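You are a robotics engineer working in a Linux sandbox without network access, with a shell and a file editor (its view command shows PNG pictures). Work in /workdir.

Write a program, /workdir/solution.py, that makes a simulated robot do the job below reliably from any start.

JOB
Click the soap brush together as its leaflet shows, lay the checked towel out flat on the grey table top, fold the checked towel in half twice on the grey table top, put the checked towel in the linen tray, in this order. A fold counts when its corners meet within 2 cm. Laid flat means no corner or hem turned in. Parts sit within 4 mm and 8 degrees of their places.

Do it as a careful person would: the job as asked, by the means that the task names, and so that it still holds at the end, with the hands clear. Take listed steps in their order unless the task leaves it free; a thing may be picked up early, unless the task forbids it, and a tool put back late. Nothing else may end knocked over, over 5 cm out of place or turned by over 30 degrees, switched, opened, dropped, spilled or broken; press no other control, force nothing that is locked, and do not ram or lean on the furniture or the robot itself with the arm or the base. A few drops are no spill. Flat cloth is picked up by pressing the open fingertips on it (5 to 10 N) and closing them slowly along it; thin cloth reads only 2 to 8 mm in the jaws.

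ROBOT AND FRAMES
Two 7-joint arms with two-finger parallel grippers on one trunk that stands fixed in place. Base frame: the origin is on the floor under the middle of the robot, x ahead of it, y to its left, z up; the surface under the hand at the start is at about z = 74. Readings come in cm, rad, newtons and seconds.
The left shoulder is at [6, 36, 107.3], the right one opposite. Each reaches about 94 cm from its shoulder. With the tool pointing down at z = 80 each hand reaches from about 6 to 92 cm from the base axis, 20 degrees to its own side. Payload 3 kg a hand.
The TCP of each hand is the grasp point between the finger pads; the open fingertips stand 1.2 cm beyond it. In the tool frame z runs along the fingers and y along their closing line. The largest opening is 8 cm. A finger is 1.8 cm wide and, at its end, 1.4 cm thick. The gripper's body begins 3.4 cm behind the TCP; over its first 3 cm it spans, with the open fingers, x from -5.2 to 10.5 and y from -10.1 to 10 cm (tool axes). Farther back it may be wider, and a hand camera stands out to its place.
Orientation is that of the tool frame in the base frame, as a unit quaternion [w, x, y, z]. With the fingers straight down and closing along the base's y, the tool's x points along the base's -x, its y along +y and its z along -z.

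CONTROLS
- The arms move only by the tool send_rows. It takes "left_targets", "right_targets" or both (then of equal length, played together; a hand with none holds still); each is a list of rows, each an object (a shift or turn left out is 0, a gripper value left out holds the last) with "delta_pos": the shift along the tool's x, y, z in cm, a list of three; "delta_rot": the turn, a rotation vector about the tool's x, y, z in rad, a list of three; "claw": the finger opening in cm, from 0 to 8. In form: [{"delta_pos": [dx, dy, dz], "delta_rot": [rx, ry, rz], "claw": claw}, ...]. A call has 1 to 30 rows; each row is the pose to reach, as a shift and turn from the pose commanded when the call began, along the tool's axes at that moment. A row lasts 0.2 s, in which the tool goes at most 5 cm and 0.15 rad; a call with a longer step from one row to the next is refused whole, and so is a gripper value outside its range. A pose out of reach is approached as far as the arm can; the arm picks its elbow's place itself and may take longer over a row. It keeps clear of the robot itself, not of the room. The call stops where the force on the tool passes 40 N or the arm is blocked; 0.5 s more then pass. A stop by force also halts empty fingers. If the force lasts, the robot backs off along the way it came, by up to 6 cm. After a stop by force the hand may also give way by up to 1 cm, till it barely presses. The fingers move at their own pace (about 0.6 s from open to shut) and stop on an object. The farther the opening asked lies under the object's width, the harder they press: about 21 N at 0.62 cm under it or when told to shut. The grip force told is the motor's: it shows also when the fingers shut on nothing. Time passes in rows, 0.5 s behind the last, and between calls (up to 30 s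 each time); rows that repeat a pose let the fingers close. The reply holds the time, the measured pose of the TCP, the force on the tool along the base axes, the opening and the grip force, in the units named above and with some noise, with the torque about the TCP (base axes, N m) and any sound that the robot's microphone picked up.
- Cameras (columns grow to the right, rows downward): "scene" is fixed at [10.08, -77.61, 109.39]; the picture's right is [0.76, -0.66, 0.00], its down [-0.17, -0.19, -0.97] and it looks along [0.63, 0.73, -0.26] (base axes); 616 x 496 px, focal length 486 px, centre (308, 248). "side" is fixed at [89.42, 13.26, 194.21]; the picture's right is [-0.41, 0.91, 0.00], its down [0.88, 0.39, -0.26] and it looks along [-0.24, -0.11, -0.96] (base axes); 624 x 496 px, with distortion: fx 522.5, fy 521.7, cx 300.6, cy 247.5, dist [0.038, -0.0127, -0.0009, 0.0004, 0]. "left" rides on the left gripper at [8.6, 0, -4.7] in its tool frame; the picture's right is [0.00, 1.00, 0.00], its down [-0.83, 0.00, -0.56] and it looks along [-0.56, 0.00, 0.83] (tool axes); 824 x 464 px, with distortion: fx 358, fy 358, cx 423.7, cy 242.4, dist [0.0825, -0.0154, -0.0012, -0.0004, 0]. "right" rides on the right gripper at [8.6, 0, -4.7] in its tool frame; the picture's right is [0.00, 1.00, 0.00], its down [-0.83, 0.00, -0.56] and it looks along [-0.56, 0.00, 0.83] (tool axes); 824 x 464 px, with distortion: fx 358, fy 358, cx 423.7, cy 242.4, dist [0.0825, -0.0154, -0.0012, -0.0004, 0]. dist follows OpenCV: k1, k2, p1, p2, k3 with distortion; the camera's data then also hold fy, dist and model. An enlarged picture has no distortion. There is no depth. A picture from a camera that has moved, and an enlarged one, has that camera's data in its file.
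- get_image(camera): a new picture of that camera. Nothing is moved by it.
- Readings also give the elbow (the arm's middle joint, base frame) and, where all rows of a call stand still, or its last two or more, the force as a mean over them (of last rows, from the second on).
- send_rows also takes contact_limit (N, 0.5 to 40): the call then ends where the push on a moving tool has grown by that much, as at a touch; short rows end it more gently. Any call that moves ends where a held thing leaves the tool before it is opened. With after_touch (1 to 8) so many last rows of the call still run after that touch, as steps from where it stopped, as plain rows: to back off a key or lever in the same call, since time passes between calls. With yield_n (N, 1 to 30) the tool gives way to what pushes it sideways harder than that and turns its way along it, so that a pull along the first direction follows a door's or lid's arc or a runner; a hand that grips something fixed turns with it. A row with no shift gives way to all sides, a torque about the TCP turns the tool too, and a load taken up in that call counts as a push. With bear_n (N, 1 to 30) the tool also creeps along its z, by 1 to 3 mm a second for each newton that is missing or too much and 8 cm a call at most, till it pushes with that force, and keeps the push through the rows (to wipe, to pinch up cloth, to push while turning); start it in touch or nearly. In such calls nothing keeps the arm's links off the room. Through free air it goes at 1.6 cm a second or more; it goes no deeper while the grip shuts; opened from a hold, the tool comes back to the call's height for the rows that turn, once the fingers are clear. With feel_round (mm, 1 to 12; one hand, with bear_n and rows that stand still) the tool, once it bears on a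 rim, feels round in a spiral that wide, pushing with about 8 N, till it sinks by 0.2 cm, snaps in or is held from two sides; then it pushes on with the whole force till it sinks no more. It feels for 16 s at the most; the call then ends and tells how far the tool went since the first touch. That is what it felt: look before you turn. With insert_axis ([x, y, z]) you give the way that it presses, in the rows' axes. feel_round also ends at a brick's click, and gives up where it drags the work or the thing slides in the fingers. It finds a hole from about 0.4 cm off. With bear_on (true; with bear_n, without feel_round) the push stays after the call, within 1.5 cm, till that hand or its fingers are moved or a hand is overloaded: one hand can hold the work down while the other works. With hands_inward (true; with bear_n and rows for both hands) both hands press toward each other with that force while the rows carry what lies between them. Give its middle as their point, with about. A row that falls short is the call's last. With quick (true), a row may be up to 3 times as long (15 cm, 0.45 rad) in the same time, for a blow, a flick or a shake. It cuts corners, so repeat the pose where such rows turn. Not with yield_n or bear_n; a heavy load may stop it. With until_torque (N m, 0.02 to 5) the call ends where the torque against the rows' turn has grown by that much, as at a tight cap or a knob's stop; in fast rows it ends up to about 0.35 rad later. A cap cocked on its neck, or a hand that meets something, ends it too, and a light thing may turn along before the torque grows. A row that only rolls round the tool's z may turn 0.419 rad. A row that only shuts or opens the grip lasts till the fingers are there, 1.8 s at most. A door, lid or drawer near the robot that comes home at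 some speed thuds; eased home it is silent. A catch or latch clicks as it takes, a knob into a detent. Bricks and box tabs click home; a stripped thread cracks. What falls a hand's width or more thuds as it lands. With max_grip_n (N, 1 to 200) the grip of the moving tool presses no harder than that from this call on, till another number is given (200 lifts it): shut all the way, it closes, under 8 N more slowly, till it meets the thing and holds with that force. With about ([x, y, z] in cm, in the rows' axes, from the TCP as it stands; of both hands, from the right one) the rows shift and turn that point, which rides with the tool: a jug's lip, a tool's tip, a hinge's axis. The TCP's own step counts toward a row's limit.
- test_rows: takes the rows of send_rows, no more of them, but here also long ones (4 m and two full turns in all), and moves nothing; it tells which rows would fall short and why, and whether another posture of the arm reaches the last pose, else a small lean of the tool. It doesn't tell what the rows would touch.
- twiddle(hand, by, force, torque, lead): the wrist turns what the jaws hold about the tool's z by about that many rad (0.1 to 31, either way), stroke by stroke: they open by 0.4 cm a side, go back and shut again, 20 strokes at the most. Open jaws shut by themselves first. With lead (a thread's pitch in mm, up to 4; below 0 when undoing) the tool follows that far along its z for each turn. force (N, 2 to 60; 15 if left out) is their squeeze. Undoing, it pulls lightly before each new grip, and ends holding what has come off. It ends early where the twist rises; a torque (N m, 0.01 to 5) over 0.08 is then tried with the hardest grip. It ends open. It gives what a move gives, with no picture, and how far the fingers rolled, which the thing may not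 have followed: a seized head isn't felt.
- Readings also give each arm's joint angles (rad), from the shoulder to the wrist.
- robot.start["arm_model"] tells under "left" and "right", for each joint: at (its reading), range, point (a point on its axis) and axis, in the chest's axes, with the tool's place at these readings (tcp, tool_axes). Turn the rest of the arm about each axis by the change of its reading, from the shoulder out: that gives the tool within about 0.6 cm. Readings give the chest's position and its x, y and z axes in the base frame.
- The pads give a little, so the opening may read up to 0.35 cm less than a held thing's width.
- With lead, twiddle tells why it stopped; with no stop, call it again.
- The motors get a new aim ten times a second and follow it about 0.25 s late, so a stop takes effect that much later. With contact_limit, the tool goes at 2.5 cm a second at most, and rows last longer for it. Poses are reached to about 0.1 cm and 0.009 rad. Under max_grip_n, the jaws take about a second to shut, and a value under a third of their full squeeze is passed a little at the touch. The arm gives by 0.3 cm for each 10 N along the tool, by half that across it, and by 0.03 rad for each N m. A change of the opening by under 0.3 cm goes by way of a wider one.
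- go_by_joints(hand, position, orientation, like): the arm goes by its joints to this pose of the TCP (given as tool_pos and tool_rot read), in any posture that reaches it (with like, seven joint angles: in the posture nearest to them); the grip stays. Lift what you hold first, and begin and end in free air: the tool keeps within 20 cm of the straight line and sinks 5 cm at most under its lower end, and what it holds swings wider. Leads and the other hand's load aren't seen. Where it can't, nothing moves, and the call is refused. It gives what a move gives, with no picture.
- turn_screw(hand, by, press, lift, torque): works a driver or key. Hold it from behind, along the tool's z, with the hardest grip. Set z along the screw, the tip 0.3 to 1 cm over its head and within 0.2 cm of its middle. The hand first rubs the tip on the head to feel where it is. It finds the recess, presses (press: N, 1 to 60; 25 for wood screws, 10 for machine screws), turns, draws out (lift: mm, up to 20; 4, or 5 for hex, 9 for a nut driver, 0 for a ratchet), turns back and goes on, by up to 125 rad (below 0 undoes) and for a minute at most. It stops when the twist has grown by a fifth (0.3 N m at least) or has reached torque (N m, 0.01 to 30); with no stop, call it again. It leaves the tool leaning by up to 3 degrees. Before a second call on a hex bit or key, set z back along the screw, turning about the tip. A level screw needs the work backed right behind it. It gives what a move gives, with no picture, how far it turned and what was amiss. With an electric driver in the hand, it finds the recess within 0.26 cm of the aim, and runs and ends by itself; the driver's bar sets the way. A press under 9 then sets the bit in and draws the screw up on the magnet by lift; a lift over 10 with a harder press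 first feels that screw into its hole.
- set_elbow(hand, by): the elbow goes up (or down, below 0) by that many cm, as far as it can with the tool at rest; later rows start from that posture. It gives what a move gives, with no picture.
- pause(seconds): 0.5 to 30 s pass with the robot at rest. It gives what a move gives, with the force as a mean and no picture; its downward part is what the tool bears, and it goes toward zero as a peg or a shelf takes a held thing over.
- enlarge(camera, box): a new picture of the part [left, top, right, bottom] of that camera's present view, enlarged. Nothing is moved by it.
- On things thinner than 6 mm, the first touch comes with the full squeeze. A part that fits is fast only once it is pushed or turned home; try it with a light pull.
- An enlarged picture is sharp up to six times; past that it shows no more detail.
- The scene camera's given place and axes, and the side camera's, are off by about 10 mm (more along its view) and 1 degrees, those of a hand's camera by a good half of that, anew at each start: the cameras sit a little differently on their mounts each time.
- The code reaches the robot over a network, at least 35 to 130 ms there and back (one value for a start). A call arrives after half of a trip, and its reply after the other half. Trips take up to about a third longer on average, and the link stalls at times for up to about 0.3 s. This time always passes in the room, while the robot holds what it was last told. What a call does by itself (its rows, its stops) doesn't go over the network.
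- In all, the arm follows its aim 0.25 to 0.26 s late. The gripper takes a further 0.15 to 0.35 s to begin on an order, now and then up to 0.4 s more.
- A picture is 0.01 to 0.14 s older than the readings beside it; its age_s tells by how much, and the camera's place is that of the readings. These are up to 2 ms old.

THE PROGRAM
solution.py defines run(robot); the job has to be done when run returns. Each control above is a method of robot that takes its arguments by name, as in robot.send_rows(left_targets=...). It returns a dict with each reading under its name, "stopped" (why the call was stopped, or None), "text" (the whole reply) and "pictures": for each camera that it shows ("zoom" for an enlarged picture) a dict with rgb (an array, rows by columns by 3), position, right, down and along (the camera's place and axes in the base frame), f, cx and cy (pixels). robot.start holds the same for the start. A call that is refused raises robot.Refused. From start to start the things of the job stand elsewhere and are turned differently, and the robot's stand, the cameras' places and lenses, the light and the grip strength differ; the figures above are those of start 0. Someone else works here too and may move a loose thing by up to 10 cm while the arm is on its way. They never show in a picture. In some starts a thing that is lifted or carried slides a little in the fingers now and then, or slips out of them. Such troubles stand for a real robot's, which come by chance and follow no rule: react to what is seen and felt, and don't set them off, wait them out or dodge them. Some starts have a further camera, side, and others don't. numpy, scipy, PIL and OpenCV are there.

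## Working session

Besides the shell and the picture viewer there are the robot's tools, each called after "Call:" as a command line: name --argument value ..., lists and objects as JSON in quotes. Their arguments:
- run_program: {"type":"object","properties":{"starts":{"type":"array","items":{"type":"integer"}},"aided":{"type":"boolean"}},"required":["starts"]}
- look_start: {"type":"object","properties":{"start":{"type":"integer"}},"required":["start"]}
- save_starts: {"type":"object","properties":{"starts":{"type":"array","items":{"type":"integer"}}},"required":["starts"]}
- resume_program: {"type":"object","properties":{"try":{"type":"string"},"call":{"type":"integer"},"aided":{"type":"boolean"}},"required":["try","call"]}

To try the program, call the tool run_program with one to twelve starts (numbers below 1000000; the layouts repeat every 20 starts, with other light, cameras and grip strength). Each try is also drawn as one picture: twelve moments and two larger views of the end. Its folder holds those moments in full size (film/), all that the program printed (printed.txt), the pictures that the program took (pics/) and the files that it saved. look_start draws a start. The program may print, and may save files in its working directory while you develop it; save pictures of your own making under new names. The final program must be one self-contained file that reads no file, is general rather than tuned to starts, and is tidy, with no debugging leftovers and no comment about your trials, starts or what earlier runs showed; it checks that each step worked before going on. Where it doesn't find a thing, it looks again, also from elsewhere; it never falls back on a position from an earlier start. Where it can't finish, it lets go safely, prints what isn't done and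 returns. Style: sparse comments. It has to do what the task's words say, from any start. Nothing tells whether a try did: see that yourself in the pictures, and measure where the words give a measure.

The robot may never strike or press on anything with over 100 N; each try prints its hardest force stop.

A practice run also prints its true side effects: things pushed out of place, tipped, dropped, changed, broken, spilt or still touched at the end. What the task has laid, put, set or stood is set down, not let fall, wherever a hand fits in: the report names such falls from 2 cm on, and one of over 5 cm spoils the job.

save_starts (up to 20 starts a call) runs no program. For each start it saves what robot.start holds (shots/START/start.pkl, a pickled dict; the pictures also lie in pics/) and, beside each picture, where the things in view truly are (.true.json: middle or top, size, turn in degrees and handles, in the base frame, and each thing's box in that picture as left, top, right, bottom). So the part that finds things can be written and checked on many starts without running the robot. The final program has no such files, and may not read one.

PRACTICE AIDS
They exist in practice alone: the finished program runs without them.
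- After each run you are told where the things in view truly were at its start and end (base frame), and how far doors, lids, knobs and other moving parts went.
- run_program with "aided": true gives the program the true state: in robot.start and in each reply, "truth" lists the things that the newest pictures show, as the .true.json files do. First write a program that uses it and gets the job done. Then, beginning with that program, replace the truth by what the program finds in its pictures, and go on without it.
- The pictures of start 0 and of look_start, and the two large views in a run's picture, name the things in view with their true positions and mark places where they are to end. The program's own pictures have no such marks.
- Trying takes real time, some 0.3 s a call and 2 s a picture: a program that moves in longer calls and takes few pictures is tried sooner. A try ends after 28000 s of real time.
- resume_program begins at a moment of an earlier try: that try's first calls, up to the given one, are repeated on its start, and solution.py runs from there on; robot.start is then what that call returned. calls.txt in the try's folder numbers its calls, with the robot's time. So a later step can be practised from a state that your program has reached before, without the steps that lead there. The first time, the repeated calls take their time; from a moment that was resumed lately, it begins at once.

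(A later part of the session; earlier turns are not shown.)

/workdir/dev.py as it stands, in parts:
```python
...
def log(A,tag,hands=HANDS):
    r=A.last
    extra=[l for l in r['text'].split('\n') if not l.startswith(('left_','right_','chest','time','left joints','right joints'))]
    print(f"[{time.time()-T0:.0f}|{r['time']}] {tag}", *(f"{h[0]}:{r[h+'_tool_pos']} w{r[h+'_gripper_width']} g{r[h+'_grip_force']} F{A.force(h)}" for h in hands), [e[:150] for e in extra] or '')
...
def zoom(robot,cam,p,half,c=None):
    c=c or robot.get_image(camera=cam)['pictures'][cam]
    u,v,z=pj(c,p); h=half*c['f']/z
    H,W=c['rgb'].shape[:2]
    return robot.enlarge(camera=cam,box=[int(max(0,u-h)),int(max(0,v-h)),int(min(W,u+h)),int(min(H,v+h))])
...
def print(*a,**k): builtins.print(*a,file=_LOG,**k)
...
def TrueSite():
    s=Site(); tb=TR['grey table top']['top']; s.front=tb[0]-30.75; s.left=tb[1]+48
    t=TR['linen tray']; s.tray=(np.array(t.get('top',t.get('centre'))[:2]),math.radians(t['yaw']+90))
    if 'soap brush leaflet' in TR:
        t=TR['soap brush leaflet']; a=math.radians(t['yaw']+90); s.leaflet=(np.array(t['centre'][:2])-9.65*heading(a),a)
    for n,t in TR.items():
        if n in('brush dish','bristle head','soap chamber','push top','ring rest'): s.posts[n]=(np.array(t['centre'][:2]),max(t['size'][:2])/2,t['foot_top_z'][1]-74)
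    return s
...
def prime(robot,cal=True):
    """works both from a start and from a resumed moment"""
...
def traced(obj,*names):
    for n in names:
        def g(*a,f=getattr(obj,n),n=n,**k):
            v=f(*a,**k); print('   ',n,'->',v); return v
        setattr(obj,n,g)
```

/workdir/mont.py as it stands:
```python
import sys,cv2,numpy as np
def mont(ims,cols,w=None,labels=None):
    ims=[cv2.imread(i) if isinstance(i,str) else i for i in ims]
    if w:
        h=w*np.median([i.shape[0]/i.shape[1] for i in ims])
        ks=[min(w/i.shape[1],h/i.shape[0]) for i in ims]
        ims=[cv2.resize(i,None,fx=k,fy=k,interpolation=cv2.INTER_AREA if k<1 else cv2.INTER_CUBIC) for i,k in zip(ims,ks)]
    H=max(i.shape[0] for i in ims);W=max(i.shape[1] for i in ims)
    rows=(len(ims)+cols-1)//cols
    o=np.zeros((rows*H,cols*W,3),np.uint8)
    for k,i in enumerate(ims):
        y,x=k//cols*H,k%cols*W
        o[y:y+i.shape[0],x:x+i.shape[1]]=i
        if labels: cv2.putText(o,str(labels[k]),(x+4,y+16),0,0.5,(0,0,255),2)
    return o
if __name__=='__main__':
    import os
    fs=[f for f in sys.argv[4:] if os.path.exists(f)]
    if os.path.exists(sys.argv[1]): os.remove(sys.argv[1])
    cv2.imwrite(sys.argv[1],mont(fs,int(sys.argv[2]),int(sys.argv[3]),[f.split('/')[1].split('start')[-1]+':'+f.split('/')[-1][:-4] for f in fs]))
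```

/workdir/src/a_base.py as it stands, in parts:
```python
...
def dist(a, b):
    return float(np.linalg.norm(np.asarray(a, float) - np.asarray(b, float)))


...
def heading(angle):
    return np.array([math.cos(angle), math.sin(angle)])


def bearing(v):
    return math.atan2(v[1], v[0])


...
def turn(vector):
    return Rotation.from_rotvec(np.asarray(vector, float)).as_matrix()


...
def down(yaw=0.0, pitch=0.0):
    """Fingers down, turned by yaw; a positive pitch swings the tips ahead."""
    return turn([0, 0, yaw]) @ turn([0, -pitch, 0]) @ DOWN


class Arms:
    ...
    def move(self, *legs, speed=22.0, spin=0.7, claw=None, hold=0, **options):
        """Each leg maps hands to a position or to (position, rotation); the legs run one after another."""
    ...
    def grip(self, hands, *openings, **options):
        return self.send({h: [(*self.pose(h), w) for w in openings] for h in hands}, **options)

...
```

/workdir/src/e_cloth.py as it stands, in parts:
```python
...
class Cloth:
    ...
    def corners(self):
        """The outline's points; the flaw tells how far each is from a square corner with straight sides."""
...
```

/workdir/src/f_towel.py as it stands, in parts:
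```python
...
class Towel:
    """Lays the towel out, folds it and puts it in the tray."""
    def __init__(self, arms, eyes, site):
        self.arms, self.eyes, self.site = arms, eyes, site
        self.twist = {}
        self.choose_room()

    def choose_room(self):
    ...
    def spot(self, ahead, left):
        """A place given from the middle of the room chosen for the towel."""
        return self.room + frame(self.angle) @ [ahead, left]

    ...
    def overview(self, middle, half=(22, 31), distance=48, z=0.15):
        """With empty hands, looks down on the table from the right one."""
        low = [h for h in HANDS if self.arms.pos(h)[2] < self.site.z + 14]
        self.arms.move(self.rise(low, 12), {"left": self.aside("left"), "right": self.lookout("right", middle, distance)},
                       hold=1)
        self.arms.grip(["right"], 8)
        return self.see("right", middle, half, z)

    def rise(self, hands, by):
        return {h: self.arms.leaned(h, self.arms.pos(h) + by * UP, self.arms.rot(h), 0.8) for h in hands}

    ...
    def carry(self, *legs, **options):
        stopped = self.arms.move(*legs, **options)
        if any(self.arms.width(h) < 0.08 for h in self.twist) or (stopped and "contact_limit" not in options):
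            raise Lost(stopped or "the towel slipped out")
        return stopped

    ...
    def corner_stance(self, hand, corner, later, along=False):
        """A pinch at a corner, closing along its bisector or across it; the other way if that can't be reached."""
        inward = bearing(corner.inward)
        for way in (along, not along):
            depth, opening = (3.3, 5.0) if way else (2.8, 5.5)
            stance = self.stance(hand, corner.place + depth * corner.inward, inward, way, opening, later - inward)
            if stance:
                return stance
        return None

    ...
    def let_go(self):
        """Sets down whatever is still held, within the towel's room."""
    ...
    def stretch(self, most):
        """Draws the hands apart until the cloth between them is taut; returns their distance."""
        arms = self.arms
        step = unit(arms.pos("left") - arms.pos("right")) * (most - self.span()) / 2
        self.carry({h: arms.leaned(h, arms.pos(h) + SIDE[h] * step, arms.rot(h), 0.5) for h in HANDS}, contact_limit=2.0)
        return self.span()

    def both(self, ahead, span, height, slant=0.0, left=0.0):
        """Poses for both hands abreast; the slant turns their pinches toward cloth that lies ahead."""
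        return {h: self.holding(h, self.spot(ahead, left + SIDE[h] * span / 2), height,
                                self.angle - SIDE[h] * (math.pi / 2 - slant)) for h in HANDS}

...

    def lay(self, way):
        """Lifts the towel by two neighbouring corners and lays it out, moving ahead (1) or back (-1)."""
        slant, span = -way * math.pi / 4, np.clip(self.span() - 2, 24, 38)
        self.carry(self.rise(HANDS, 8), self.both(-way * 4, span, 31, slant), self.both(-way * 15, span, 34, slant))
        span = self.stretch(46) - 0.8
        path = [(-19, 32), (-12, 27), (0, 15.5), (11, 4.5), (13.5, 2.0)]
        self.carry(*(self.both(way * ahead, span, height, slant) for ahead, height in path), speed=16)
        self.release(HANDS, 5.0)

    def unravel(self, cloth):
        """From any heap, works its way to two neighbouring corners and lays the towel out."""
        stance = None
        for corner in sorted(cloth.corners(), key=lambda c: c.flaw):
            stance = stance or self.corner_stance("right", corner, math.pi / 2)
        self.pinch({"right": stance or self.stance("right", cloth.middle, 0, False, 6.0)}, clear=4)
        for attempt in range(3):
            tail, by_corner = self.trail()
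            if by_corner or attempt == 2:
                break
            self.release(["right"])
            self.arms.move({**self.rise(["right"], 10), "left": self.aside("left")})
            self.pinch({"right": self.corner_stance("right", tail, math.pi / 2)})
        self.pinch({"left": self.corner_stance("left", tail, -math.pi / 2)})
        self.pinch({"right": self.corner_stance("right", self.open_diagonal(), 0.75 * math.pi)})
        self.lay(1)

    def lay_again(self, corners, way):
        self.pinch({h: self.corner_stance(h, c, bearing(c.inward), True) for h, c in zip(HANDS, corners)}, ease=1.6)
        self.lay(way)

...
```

```bash
cd /workdir; for d in runs/020_*; do echo "== $d"; grep -E 'RES|LOST|Error|Lost|->|reach|stopped|room' $d/log.txt | sed -E 's/ F\[[^]]*\]//g; s/(\.[0-9])[0-9]{3,}/\1/g' | cut -c1-190; done
```

```text
== runs/020_start0
21 [26|23.2] clear_parts l:[70.9,51.0,75.5] w3.47 g20 stops so far: 1, the hardest at 40 N stopped in row 14 (left hand): the force on the tool passed its limit at 40 N (the readings are fro
room [60.95  8.45] 0.0
    hang_length -> 57.1
    stretch -> 50.3
    stretch -> 39.4
    hang_length -> 58.6
    stretch -> 55.7
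79 [296|166.8] pinch<unravel r:[53.1,23.4,92.4] w5.52 g0 right hand out of reach, approached as far as the arm can: row 23 (row 23: the arm would meet the other arm; s stops so far: 1, the h
80 [297|167.6] pinch<unravel r:[53.2,23.4,92.3] w5.52 g0 right hand out of reach, approached as far as the arm can: row 1 (row 1: the arm would meet the other arm; sho stops so far: 1, the h
LOST the hand did not get down to the towel
    hang_length -> 47.2
    hang_length -> 49.9
    stretch -> 52.3
    stretch -> 36.2
== runs/020_start10
room [50.95 -3.85] 0.0
    hang_length -> 58.4
    stretch -> 55.7
    stretch -> 41.7
68 [226|126.6] pinch<unravel r:[39.7,-26.0,75.4] w1.99 g0 stops so far: 1, the hardest at 40 N stopped in row 3 (right hand): the force on the tool passed its limit at 40 N (the readings are
    hang_length -> 55.4
76 [269|144.4] pinch<unravel l:[44.7,3.5,75.2] w0.45 g25 stops so far: 2, the hardest at 40 N stopped in row 3 (left hand): the force on the tool passed its limit at 40 N (the readings are f
    stretch -> 52.5
    stretch -> 39.5
    hang_length -> 55.0
    stretch -> 53.7
    stretch -> 38.6
== runs/020_start11
room [65.95 13.75] 0.0
    hang_length -> 45.25
49 [109|80.7] pinch<unravel r:[63.7,28.9,75.6] w0.32 g31 right hand out of reach, approached as far as the arm can: row 4 (row 4: the arm is stretched; short by 0.0 cm
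    hang_length -> 47.65
    hang_length -> 55.75
    stretch -> 54.4
    stretch -> 37.3
    hang_length -> 52.75
    stretch -> 50.8
    stretch -> 38.7
    stretch -> 45.2
== runs/020_start14
room [57.05 -1.25] 0.0
    hang_length -> 53.9
    stretch -> 53.3
    stretch -> 37.7
    hang_length -> 56.65
    stretch -> 55.2
    stretch -> 41.1
    stretch -> 39.2
== runs/020_start16
2 [5|7.2] clear_parts l:[71.6,25.3,78.9] w1.23 g0 stops so far: 1, the hardest at 40 N stopped in row 1 (left hand): the force on the tool passed its limit at 40 N (the readings are from aft
room [65.45  9.25] 0.0
    hang_length -> 50.65
    stretch -> 50.3
    stretch -> 40.9
    hang_length -> 55.0
    stretch -> 54.9
    stretch -> 41.9
    stretch -> 39.4
== runs/020_start3
room [61.45  9.85] 0.0
    hang_length -> 49.4
    stretch -> 51.6
    stretch -> 26.2
    stretch -> 46.2
    hang_length -> 43.75
    hang_length -> 51.6
71 [395|192.3] pinch<unravel l:[63.1,23.1,75.2] w1.97 g0 stops so far: 1, the hardest at 40 N stopped in row 3 (left hand): the force on the tool passed its limit at 40 N (the readings are f
    stretch -> 54.6
    stretch -> 37.6
== runs/020_start5
room [56.55 -5.05] 0.0
    hang_length -> 60.85
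    stretch -> 55.6
    stretch -> 40.8
    stretch -> 37.8
    hang_length -> 50.35
    stretch -> 48.3
    stretch -> 36.3
== runs/020_start7
room [61.95  7.35] 0.0
    hang_length -> 40.75
    hang_length -> 58.0
    stretch -> 54.7
    stretch -> 40.9
    stretch -> 40.3
    stretch -> 41.7
```

```bash
cd /workdir && python3 mont.py v/a.jpg 7 280 $(for s in 0 10 14 5 7 16; do ls runs/020_start$s/d/*plan.jpg | sed -n 2,8p; done)
```

```text
(no output)
```

View /workdir/v/a.jpg

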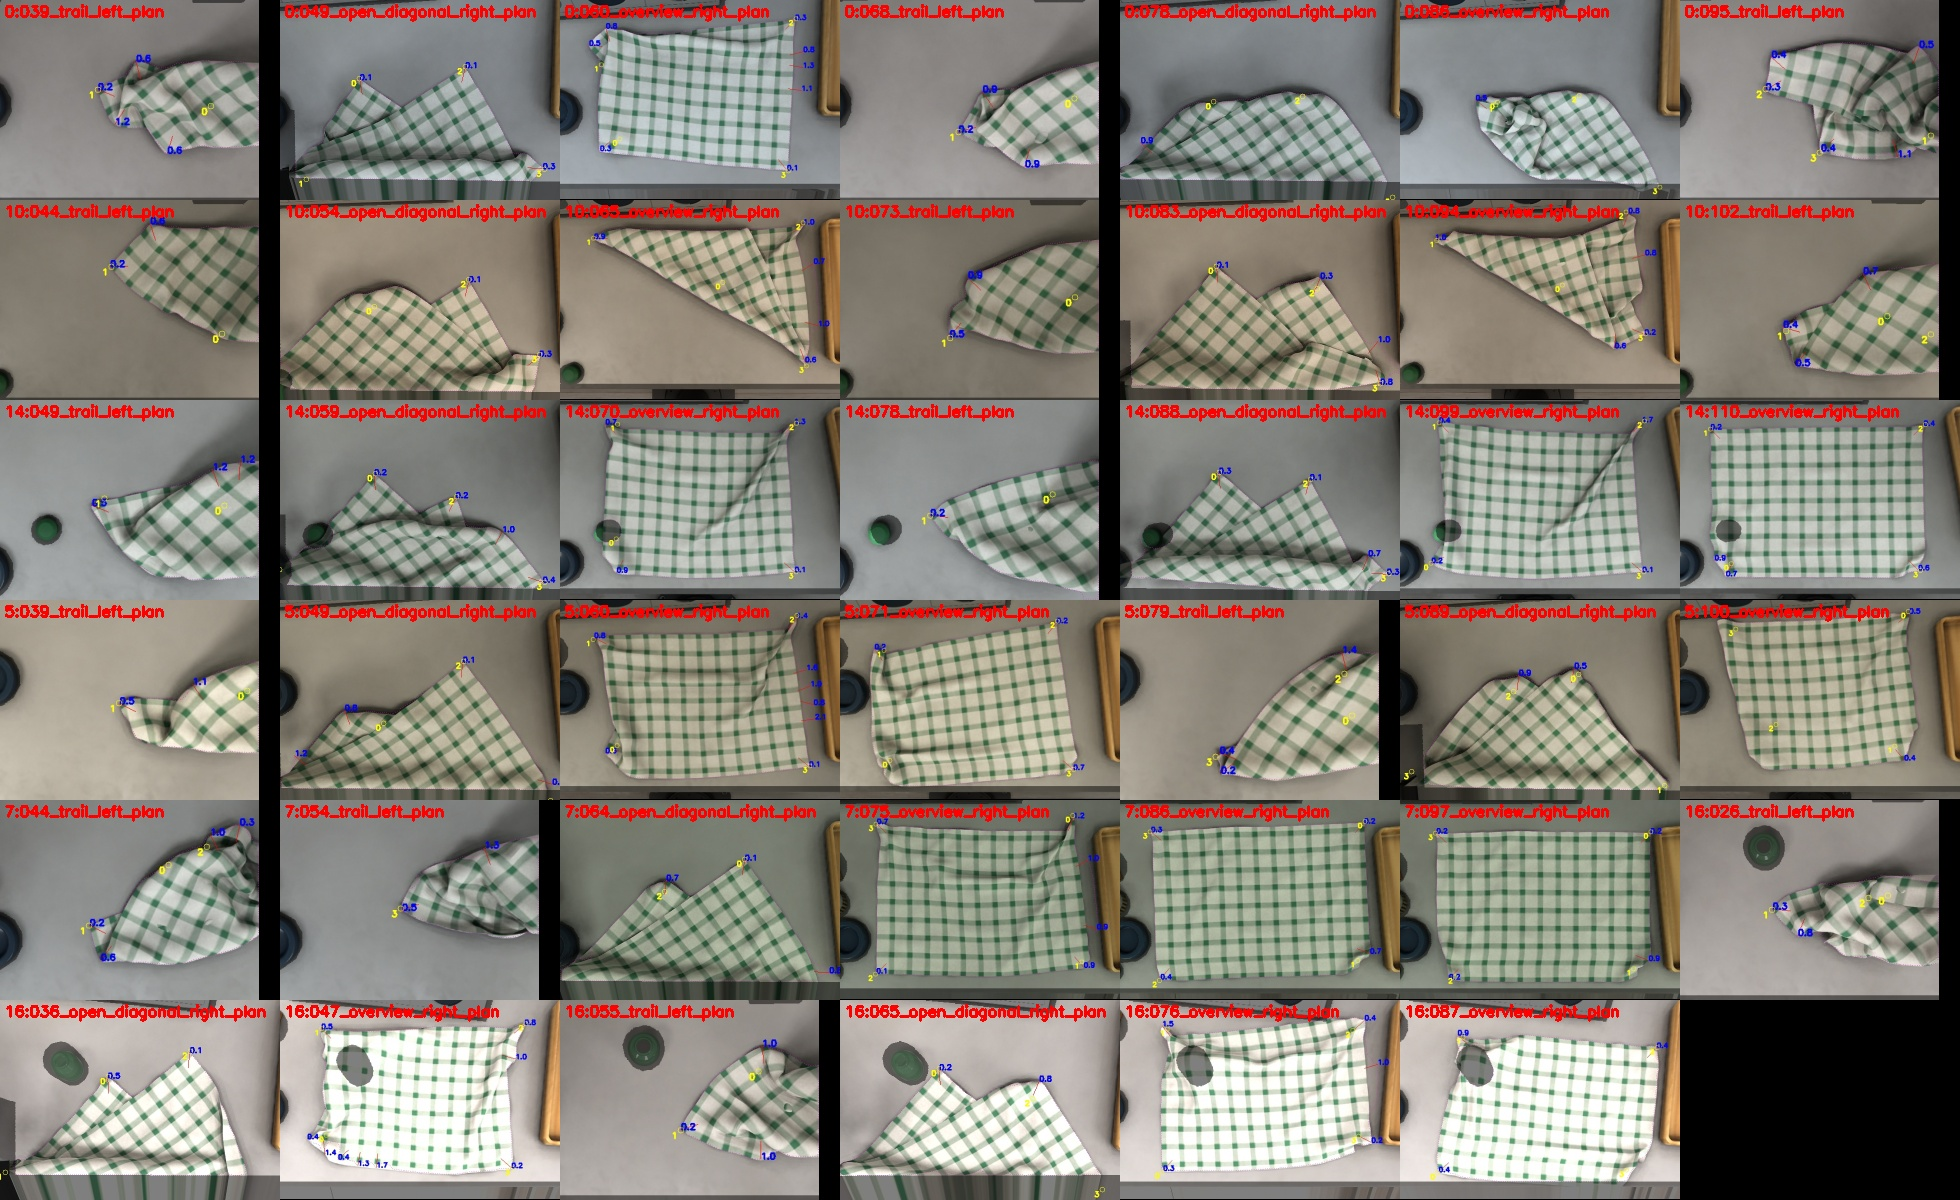

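```bash
cd /workdir && python3 - <<'E'
s=open('src/f_towel.py').read()
a=s.index("    def lay(self, way)"); b=s.index("    def unravel")
s=s[:a]+'''    def lay(self, way):
        """Lifts the towel by two neighbouring corners and lays it out, moving ahead (1) or back (-1)."""
        slant, span = -way * math.pi / 4, np.clip(self.span() - 2, 24, 36)
        self.carry(self.rise(HANDS, 8), self.both(-way * 4, span, 40, slant), self.both(-way * 13, span, 40, slant))
        span = self.stretch(46) - 0.8
        path = [(-19, 34), (-16, 29), (-10, 25), (0, 15), (9, 6), (12.5, 3.5)]
        self.carry(*(self.both(way * ahead, span, height, slant) for ahead, height in path), speed=16)
        self.smooth_out(slant)

    def smooth_out(self, slant, back=2.0, out=6.0, roll=0.15):
        """Sets the held corners down tips outward and wipes them straight with the outer fingers."""
        arms = self.arms
        inward = {h: at(heading(self.angle - SIDE[h] * (math.pi / 2 - slant)), 0) for h in HANDS}
        poses = {}
        for hand in HANDS:
            tips = arms.pos(hand) + TIP * arms.rot(hand)[:, 2]
            rotation = turn(roll * np.cross(inward[hand], UP)) @ down(bearing(inward[hand]) + self.twist[hand])
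            poses[hand] = (at(tips + back * inward[hand], self.site.z + 0.7) - TIP * rotation[:, 2], rotation)
        arms.move(poses, speed=6)
        arms.grip(HANDS, 0, 0, 2, bear_n=3)
        self.twist.clear()
        arms.move({h: arms.pos(h) - out * inward[h] for h in HANDS}, speed=6, bear_n=3)

'''+s[b:]
s=s.replace("(3.3, 5.0) if way","(self.depth, 5.0) if way").replace("        self.twist = {}\n","        self.twist = {}\n        self.depth = 4.5\n",1)
open('src/f_towel.py','w').write(s)
E
cat > solution.py <<'E'
exec(open('/workdir/dev.py').read())
@guarded
def run(robot):
    R,A,E=prime(robot); sc=R.get_image(camera='scene')['pictures']['scene']; S=TrueSite(); T=Towel(A,E,S); print('room',T.room,T.angle); traced(T,'stretch')
    so=T.smooth_out
    def smooth(slant):
        zoom(R,'scene',A.pos('left')-3*UP,7,sc); so(slant,*PAR)
    T.smooth_out=smooth
    C=T.overview(T.room)
    for i,(d,PAR) in enumerate([(4.5,(2,6,0.15))]*2+[(3.8,(1.2,5,0.08))]*2):
        way=1 if i%2 else -1; T.depth=d
        try:
            ks=[min(C.corners(),key=lambda c:dist(c.place,T.spot(17*way,SIDE[h]*24))) for h in HANDS]
            T.lay_again(ks,way)
        except Lost as e: print('LOST',e); T.let_go()
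        C=T.overview(T.room)
E
cat > brief.sh <<'E'
#!/bin/bash
cd /workdir; for d in runs/$1_*; do echo "== $d"; grep -E "${2:-RES|LOST|Error|Lost|->|reach|stopped|room}" $d/log.txt | sed -E 's/ F\[[^]]*\]//g; s/(\.[0-9])[0-9]{3,}/\1/g; s/approached as far as the arm can//; s/stops so far[^N]*N?//' | cut -c1-${3:-170}; done
E
chmod +x brief.sh
```

```text
(no output)
```

Call:
resume_program --try "011_start36" --call 77 --aided true

```text
start 36: the program ran to its end; ended at 280 s after 56 calls; force stops 0; side effects: none; picture: runs/021_start36/film.png
truly, at the start (base frame, cm): brush dish middle [70.4, 36.5, 75.0], turned -102.0 degrees; bristle head middle [57.2, 30.4, 76.1], turned -48.0 degrees; brush seal middle [81.8, 43.0, 74.9], turned -111.0 degrees; soap chamber middle [70.4, 25.1, 76.2], turned 56.0 degrees; push top middle [51.4, 44.2, 74.9], turned -26.0 degrees; checked towel middle [67.7, -0.6, 75.9], its own corners [[59.9, 7.8, 74.1], [69.4, 3.6, 74.1], [71.4, 5.4, 74.1], [60.2, -8.5, 75.6]], 21% lying open; grey table top top [77.7, 5.2, 74.0], turned -90.0 degrees; linen tray top [69.7, -29.5, 74.6], turned -95.0 degrees
truly, at the end (base frame, cm): brush dish middle [59.1, 38.6, 75.0], turned -124.0 degrees; bristle head middle [60.1, 48.2, 76.1], turned -6.0 degrees; brush seal middle [81.8, 42.9, 74.9], turned -109.0 degrees; soap chamber middle [71.9, 48.3, 76.2], turned 56.0 degrees; push top middle [51.4, 44.2, 74.9], turned -26.0 degrees; checked towel middle [74.5, 6.1, 74.5], its own corners [[56.4, 17.5, 74.3], [86.4, 31.4, 74.1], [59.3, -5.3, 74.1], [80.4, -18.4, 74.1]], 55% lying open; grey table top top [77.7, 5.2, 74.0], turned -90.0 degrees; linen tray top [69.9, -30.1, 74.6], turned -97.0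 degrees
```

```bash
cd /workdir; ./brief.sh 021 'LOST|Error|->|reach|stopped|sheet'; grep -E 'smooth_out' runs/021*/log.txt | head -6 | cut -c1-150; python3 mont.py v/a.jpg 4 440 runs/021*/d/*smooth_scene.png $(ls runs/021*/d/*plan.jpg | tail -4)
```

```text
== runs/021_start36
     sheet mid [66.59  6.24] L[46.41 47.34] W[32.98 32.98] rag 1.4 blunt 0.6 area 1535
    stretch -> 38.9
     sheet mid [64.97  7.82] L[47.57 48.82] W[33.56 33.17] rag 2.4 blunt 1.8 area 1642
    stretch -> 46.0
     sheet mid [64.58 31.34] L[34.14 34.25] W[23.92 25.63] rag 8.9 blunt 12.2 area 602
36 [152|231.4] pinch<lay_again l:[52.5,22.3,91.0] w4.99 g0 r:[57.1,13.7,91.5] w4.97 g0 left hand out of reach, : row 18 (row 18: the arm would meet the other arm; sh righ
37 [153|232.2] pinch<lay_again l:[52.5,22.3,90.9] w4.99 g0 r:[57.1,13.7,91.4] w4.97 g0 left hand out of reach, : row 1 (row 1: the arm would meet the other arm; shor righ
LOST the hand did not get down to the towel
     sheet mid [64.59 31.41] L[33.9  34.49] W[24.02 25.61] rag 9.2 blunt 12.4 area 603
    stretch -> 45.8
     sheet mid [70.13  7.35] L[50.69 50.09] W[28.28 28.51] rag 9.4 blunt 12.8 area 913
16 [42|172.8] smooth_out<smooth l:[54.4,26.1,75.9] w0.26 g5 F[0,0,0] r:[54.5,-9.4,75.8] w0.26 g4 F[0,0,0]
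17 [51|178.8] smooth_out<smooth l:[54.4,26.1,75.8] w2.02 g0 F[0,0,0] r:[54.5,-9.4,75.7] w1.97 g0 F[0,0,3]
18 [55|180.6] smooth_out<smooth l:[50.2,30.2,75.7] w1.95 g0 F[1,-3,7] r:[50.4,-13.5,75.7] w1.93 g0 F[1,2,6]
30 [127|214.7] smooth_out<smooth l:[76.5,29.6,75.9] w0.29 g4 F[1,0,0] r:[76.8,-13.0,75.9] w0.08 g0 F[0,0,-1]
31 [133|216.3] smooth_out<smooth l:[76.4,29.5,75.8] w1.99 g0 F[0,0,0] r:[76.8,-12.9,75.6] w1.95 g0 F[-2,0,3]
32 [141|218.1] smooth_out<smooth l:[80.8,33.7,75.7] w1.96 g0 F[0,-1,6] r:[80.9,-16.9,75.6] w1.8 g0 F[-4,4,8]
```

View /workdir/v/a.jpg

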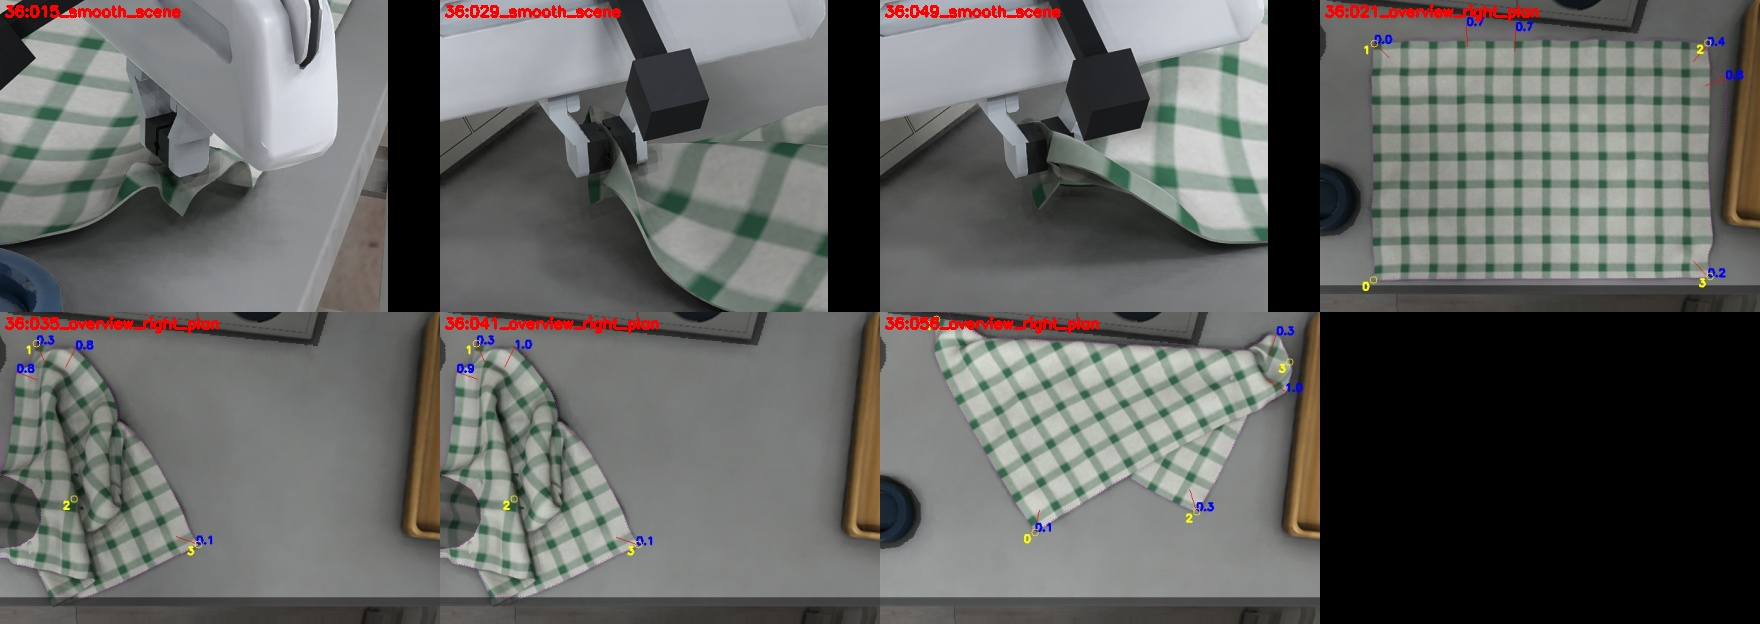

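```bash
cd /workdir && ls && wc -l src/*.py dev.py solution.py && cat src/a_base.py
```

```text
__pycache__
brief.sh
cache
dev.py
lay.py
mont.py
pics
runs
shots
show.sh
solution.py
src
start0
summ.py
t1.py
v
  181 src/a_base.py
  211 src/b_cam.py
   57 src/c_site.py
   95 src/e_cloth.py
  279 src/f_towel.py
  151 dev.py
   16 solution.py
  990 total
import itertools
import math

import cv2
import numpy as np
from scipy import ndimage, optimize
from scipy.spatial.transform import Rotation

HANDS = ("left", "right")
OTHER = {"left": "right", "right": "left"}
SIDE = {"left": 1.0, "right": -1.0}
DOWN = np.diag([-1.0, 1.0, -1.0])
UP = np.array([0.0, 0.0, 1.0])
TIP = 1.2
ARM_LENGTH, WRIST_OFFSET, WRIST_BACK = 71.9, 8.8, 20.7
WRIST_PLAY = 2.7
CAMERA = np.array([8.6, 0.0, -4.7])


class Failed(Exception):
    """A step could not be done."""


def unit(v):
    v = np.asarray(v, float)
    return v / max(np.linalg.norm(v), 1e-9)


def dist(a, b):
    return float(np.linalg.norm(np.asarray(a, float) - np.asarray(b, float)))


def at(xy, z):
    return np.array([xy[0], xy[1], z], float)


def heading(angle):
    return np.array([math.cos(angle), math.sin(angle)])


def bearing(v):
    return math.atan2(v[1], v[0])


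def left_of(v):
    return np.array([-v[1], v[0]])


def frame(angle):
    """Columns: the direction at this bearing and the one to its left."""
    return np.column_stack([heading(angle), left_of(heading(angle))])


def lattice(xs, ys, zs):
    return np.array(list(itertools.product(xs, ys, zs)), float)


def wrap(angle, period=2 * math.pi):
    return (angle + period / 2) % period - period / 2


def turn(vector):
    return Rotation.from_rotvec(np.asarray(vector, float)).as_matrix()


def rotvec(matrix):
    return Rotation.from_matrix(matrix).as_rotvec()


def down(yaw=0.0, pitch=0.0):
    """Fingers down, turned by yaw; a positive pitch swings the tips ahead."""
    return turn([0, 0, yaw]) @ turn([0, -pitch, 0]) @ DOWN


class Arms:
    """Moves both hands to poses given in the base frame."""

    def __init__(self, robot):
        self.robot = robot
        self.last = robot.start
        self.heard = ""
        chest = np.array(robot.start["chest position"], float)
        self.shoulder = {h: chest + robot.start["arm_model"][h]["point"][0] for h in HANDS}

    def pos(self, hand):
        return np.array(self.last[hand + "_tool_pos"], float)

    def rot(self, hand):
        w, x, y, z = self.last[hand + "_tool_rot"]
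        return Rotation.from_quat([x, y, z, w]).as_matrix()

    def pose(self, hand):
        return self.pos(hand), self.rot(hand)

    def width(self, hand):
        return float(self.last[hand + "_gripper_width"])

    def force(self, hand):
        return np.array(self.last.get(hand + "_mean force", self.last[hand + "_contact_force"]), float)

    def slack(self, hand, position, rotation):
        """How far the arm is from being stretched at this pose."""
        arm = np.asarray(position, float) - WRIST_BACK * rotation[:, 2] - self.shoulder[hand]
        along = arm @ rotation[:, 2]
        return ARM_LENGTH - math.hypot(along, math.sqrt(arm @ arm - along ** 2) - WRIST_OFFSET)

    def leaned(self, hand, position, rotation, spare=2.0):
        """The pose with the tool leaned outward just enough to reach it."""
        axis = unit(np.cross(np.asarray(position, float) - self.shoulder[hand], UP))
        for lean in np.arange(0, 1.1, 0.03):
            tilted = turn(lean * axis) @ rotation
            if self.slack(hand, position, tilted) > spare:
                break
        return np.asarray(position, float), tilted

    def wrist(self, hand, position, yaw):
        """How far the last joint is from the middle of its range when the tool is turned to this yaw."""
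        return wrap(yaw - bearing(position[:2] - self.shoulder[hand][:2]) + SIDE[hand] * math.pi / 4)

    def way(self, hand, start, end):
        """The poses from one to another, turning the way round that the wrist allows."""
        ends = []
        for position, rotation in (start, end):
            tilt = unit(np.cross(-UP, rotation[:, 2])) * math.acos(np.clip(-rotation[2, 2], -1, 1))
            yaw = bearing(-(turn(-tilt) @ rotation)[:, 0])
            ends.append(np.array([*position, *tilt, self.wrist(hand, position, yaw) - self.wrist(hand, position, 0)]))

        def pose(share):
            v = ends[0] + share * (ends[1] - ends[0])
            return v[:3], turn(v[3:6]) @ down(v[6])

        return pose

    def send(self, rows, **options):
        """Plays rows of (position, rotation, opening or None); returns why they stopped, if they did."""
        count = max(len(r) for r in rows.values())
        for first in range(0, count, 30):
            targets = {}
            for hand, poses in rows.items():
                p0, r0 = self.pose(hand) if first == 0 else poses[first - 1][:2]
                if dist(p0, self.pos(hand)) > 1.0:
                    return "out of reach"
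                targets[hand + "_targets"] = out = []
                for p, r, claw in poses[first:first + 30]:
                    out.append({"delta_pos": (r0.T @ (p - p0)).tolist(), "delta_rot": rotvec(r0.T @ r).tolist()})
                    if claw is not None:
                        out[-1]["claw"] = float(np.clip(claw, 0, 8))
            self.last = self.robot.send_rows(**targets, **options)
            self.heard += str(self.last.get("heard", ""))
            if self.last["stopped"]:
                return self.last["stopped"]
        return None

    def move(self, *legs, speed=22.0, spin=0.7, claw=None, hold=0, **options):
        """Each leg maps hands to a position or to (position, rotation); the legs run one after another."""
        hands = [h for h in HANDS if any(h in leg for leg in legs)]
        now = {h: self.pose(h) for h in hands}
        rows = {h: [] for h in hands}
        for leg in legs:
            goal = dict(now)
            for h, g in leg.items():
                goal[h] = (np.asarray(g[0], float), g[1]) if isinstance(g, tuple) else (np.asarray(g, float), now[h][1])
            ways = {h: self.way(h, now[h], goal[h]) for h in hands}
            seconds = 0.01
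            for way in ways.values():
                for (p0, r0), (p1, r1) in itertools.pairwise(map(way, np.linspace(0, 1, 7))):
                    seconds = max(seconds, 6 * dist(p0, p1) / speed, 6 * np.linalg.norm(rotvec(r0.T @ r1)) / spin)
            steps = math.ceil(seconds / 0.2)
            for h in hands:
                rows[h] += [(*ways[h](k / steps), (claw or {}).get(h)) for k in range(1, steps + 1)]
            now = goal
        return self.send({h: r + [r[-1]] * hold for h, r in rows.items()}, **options)

    def go(self, hand, *stops, claw=None, **options):
        return self.move(*({hand: s} for s in stops), claw={hand: claw}, **options)

    def grip(self, hands, *openings, **options):
        return self.send({h: [(*self.pose(h), w) for w in openings] for h in hands}, **options)

    def wait(self, seconds):
        self.last = self.robot.pause(seconds=seconds)
```

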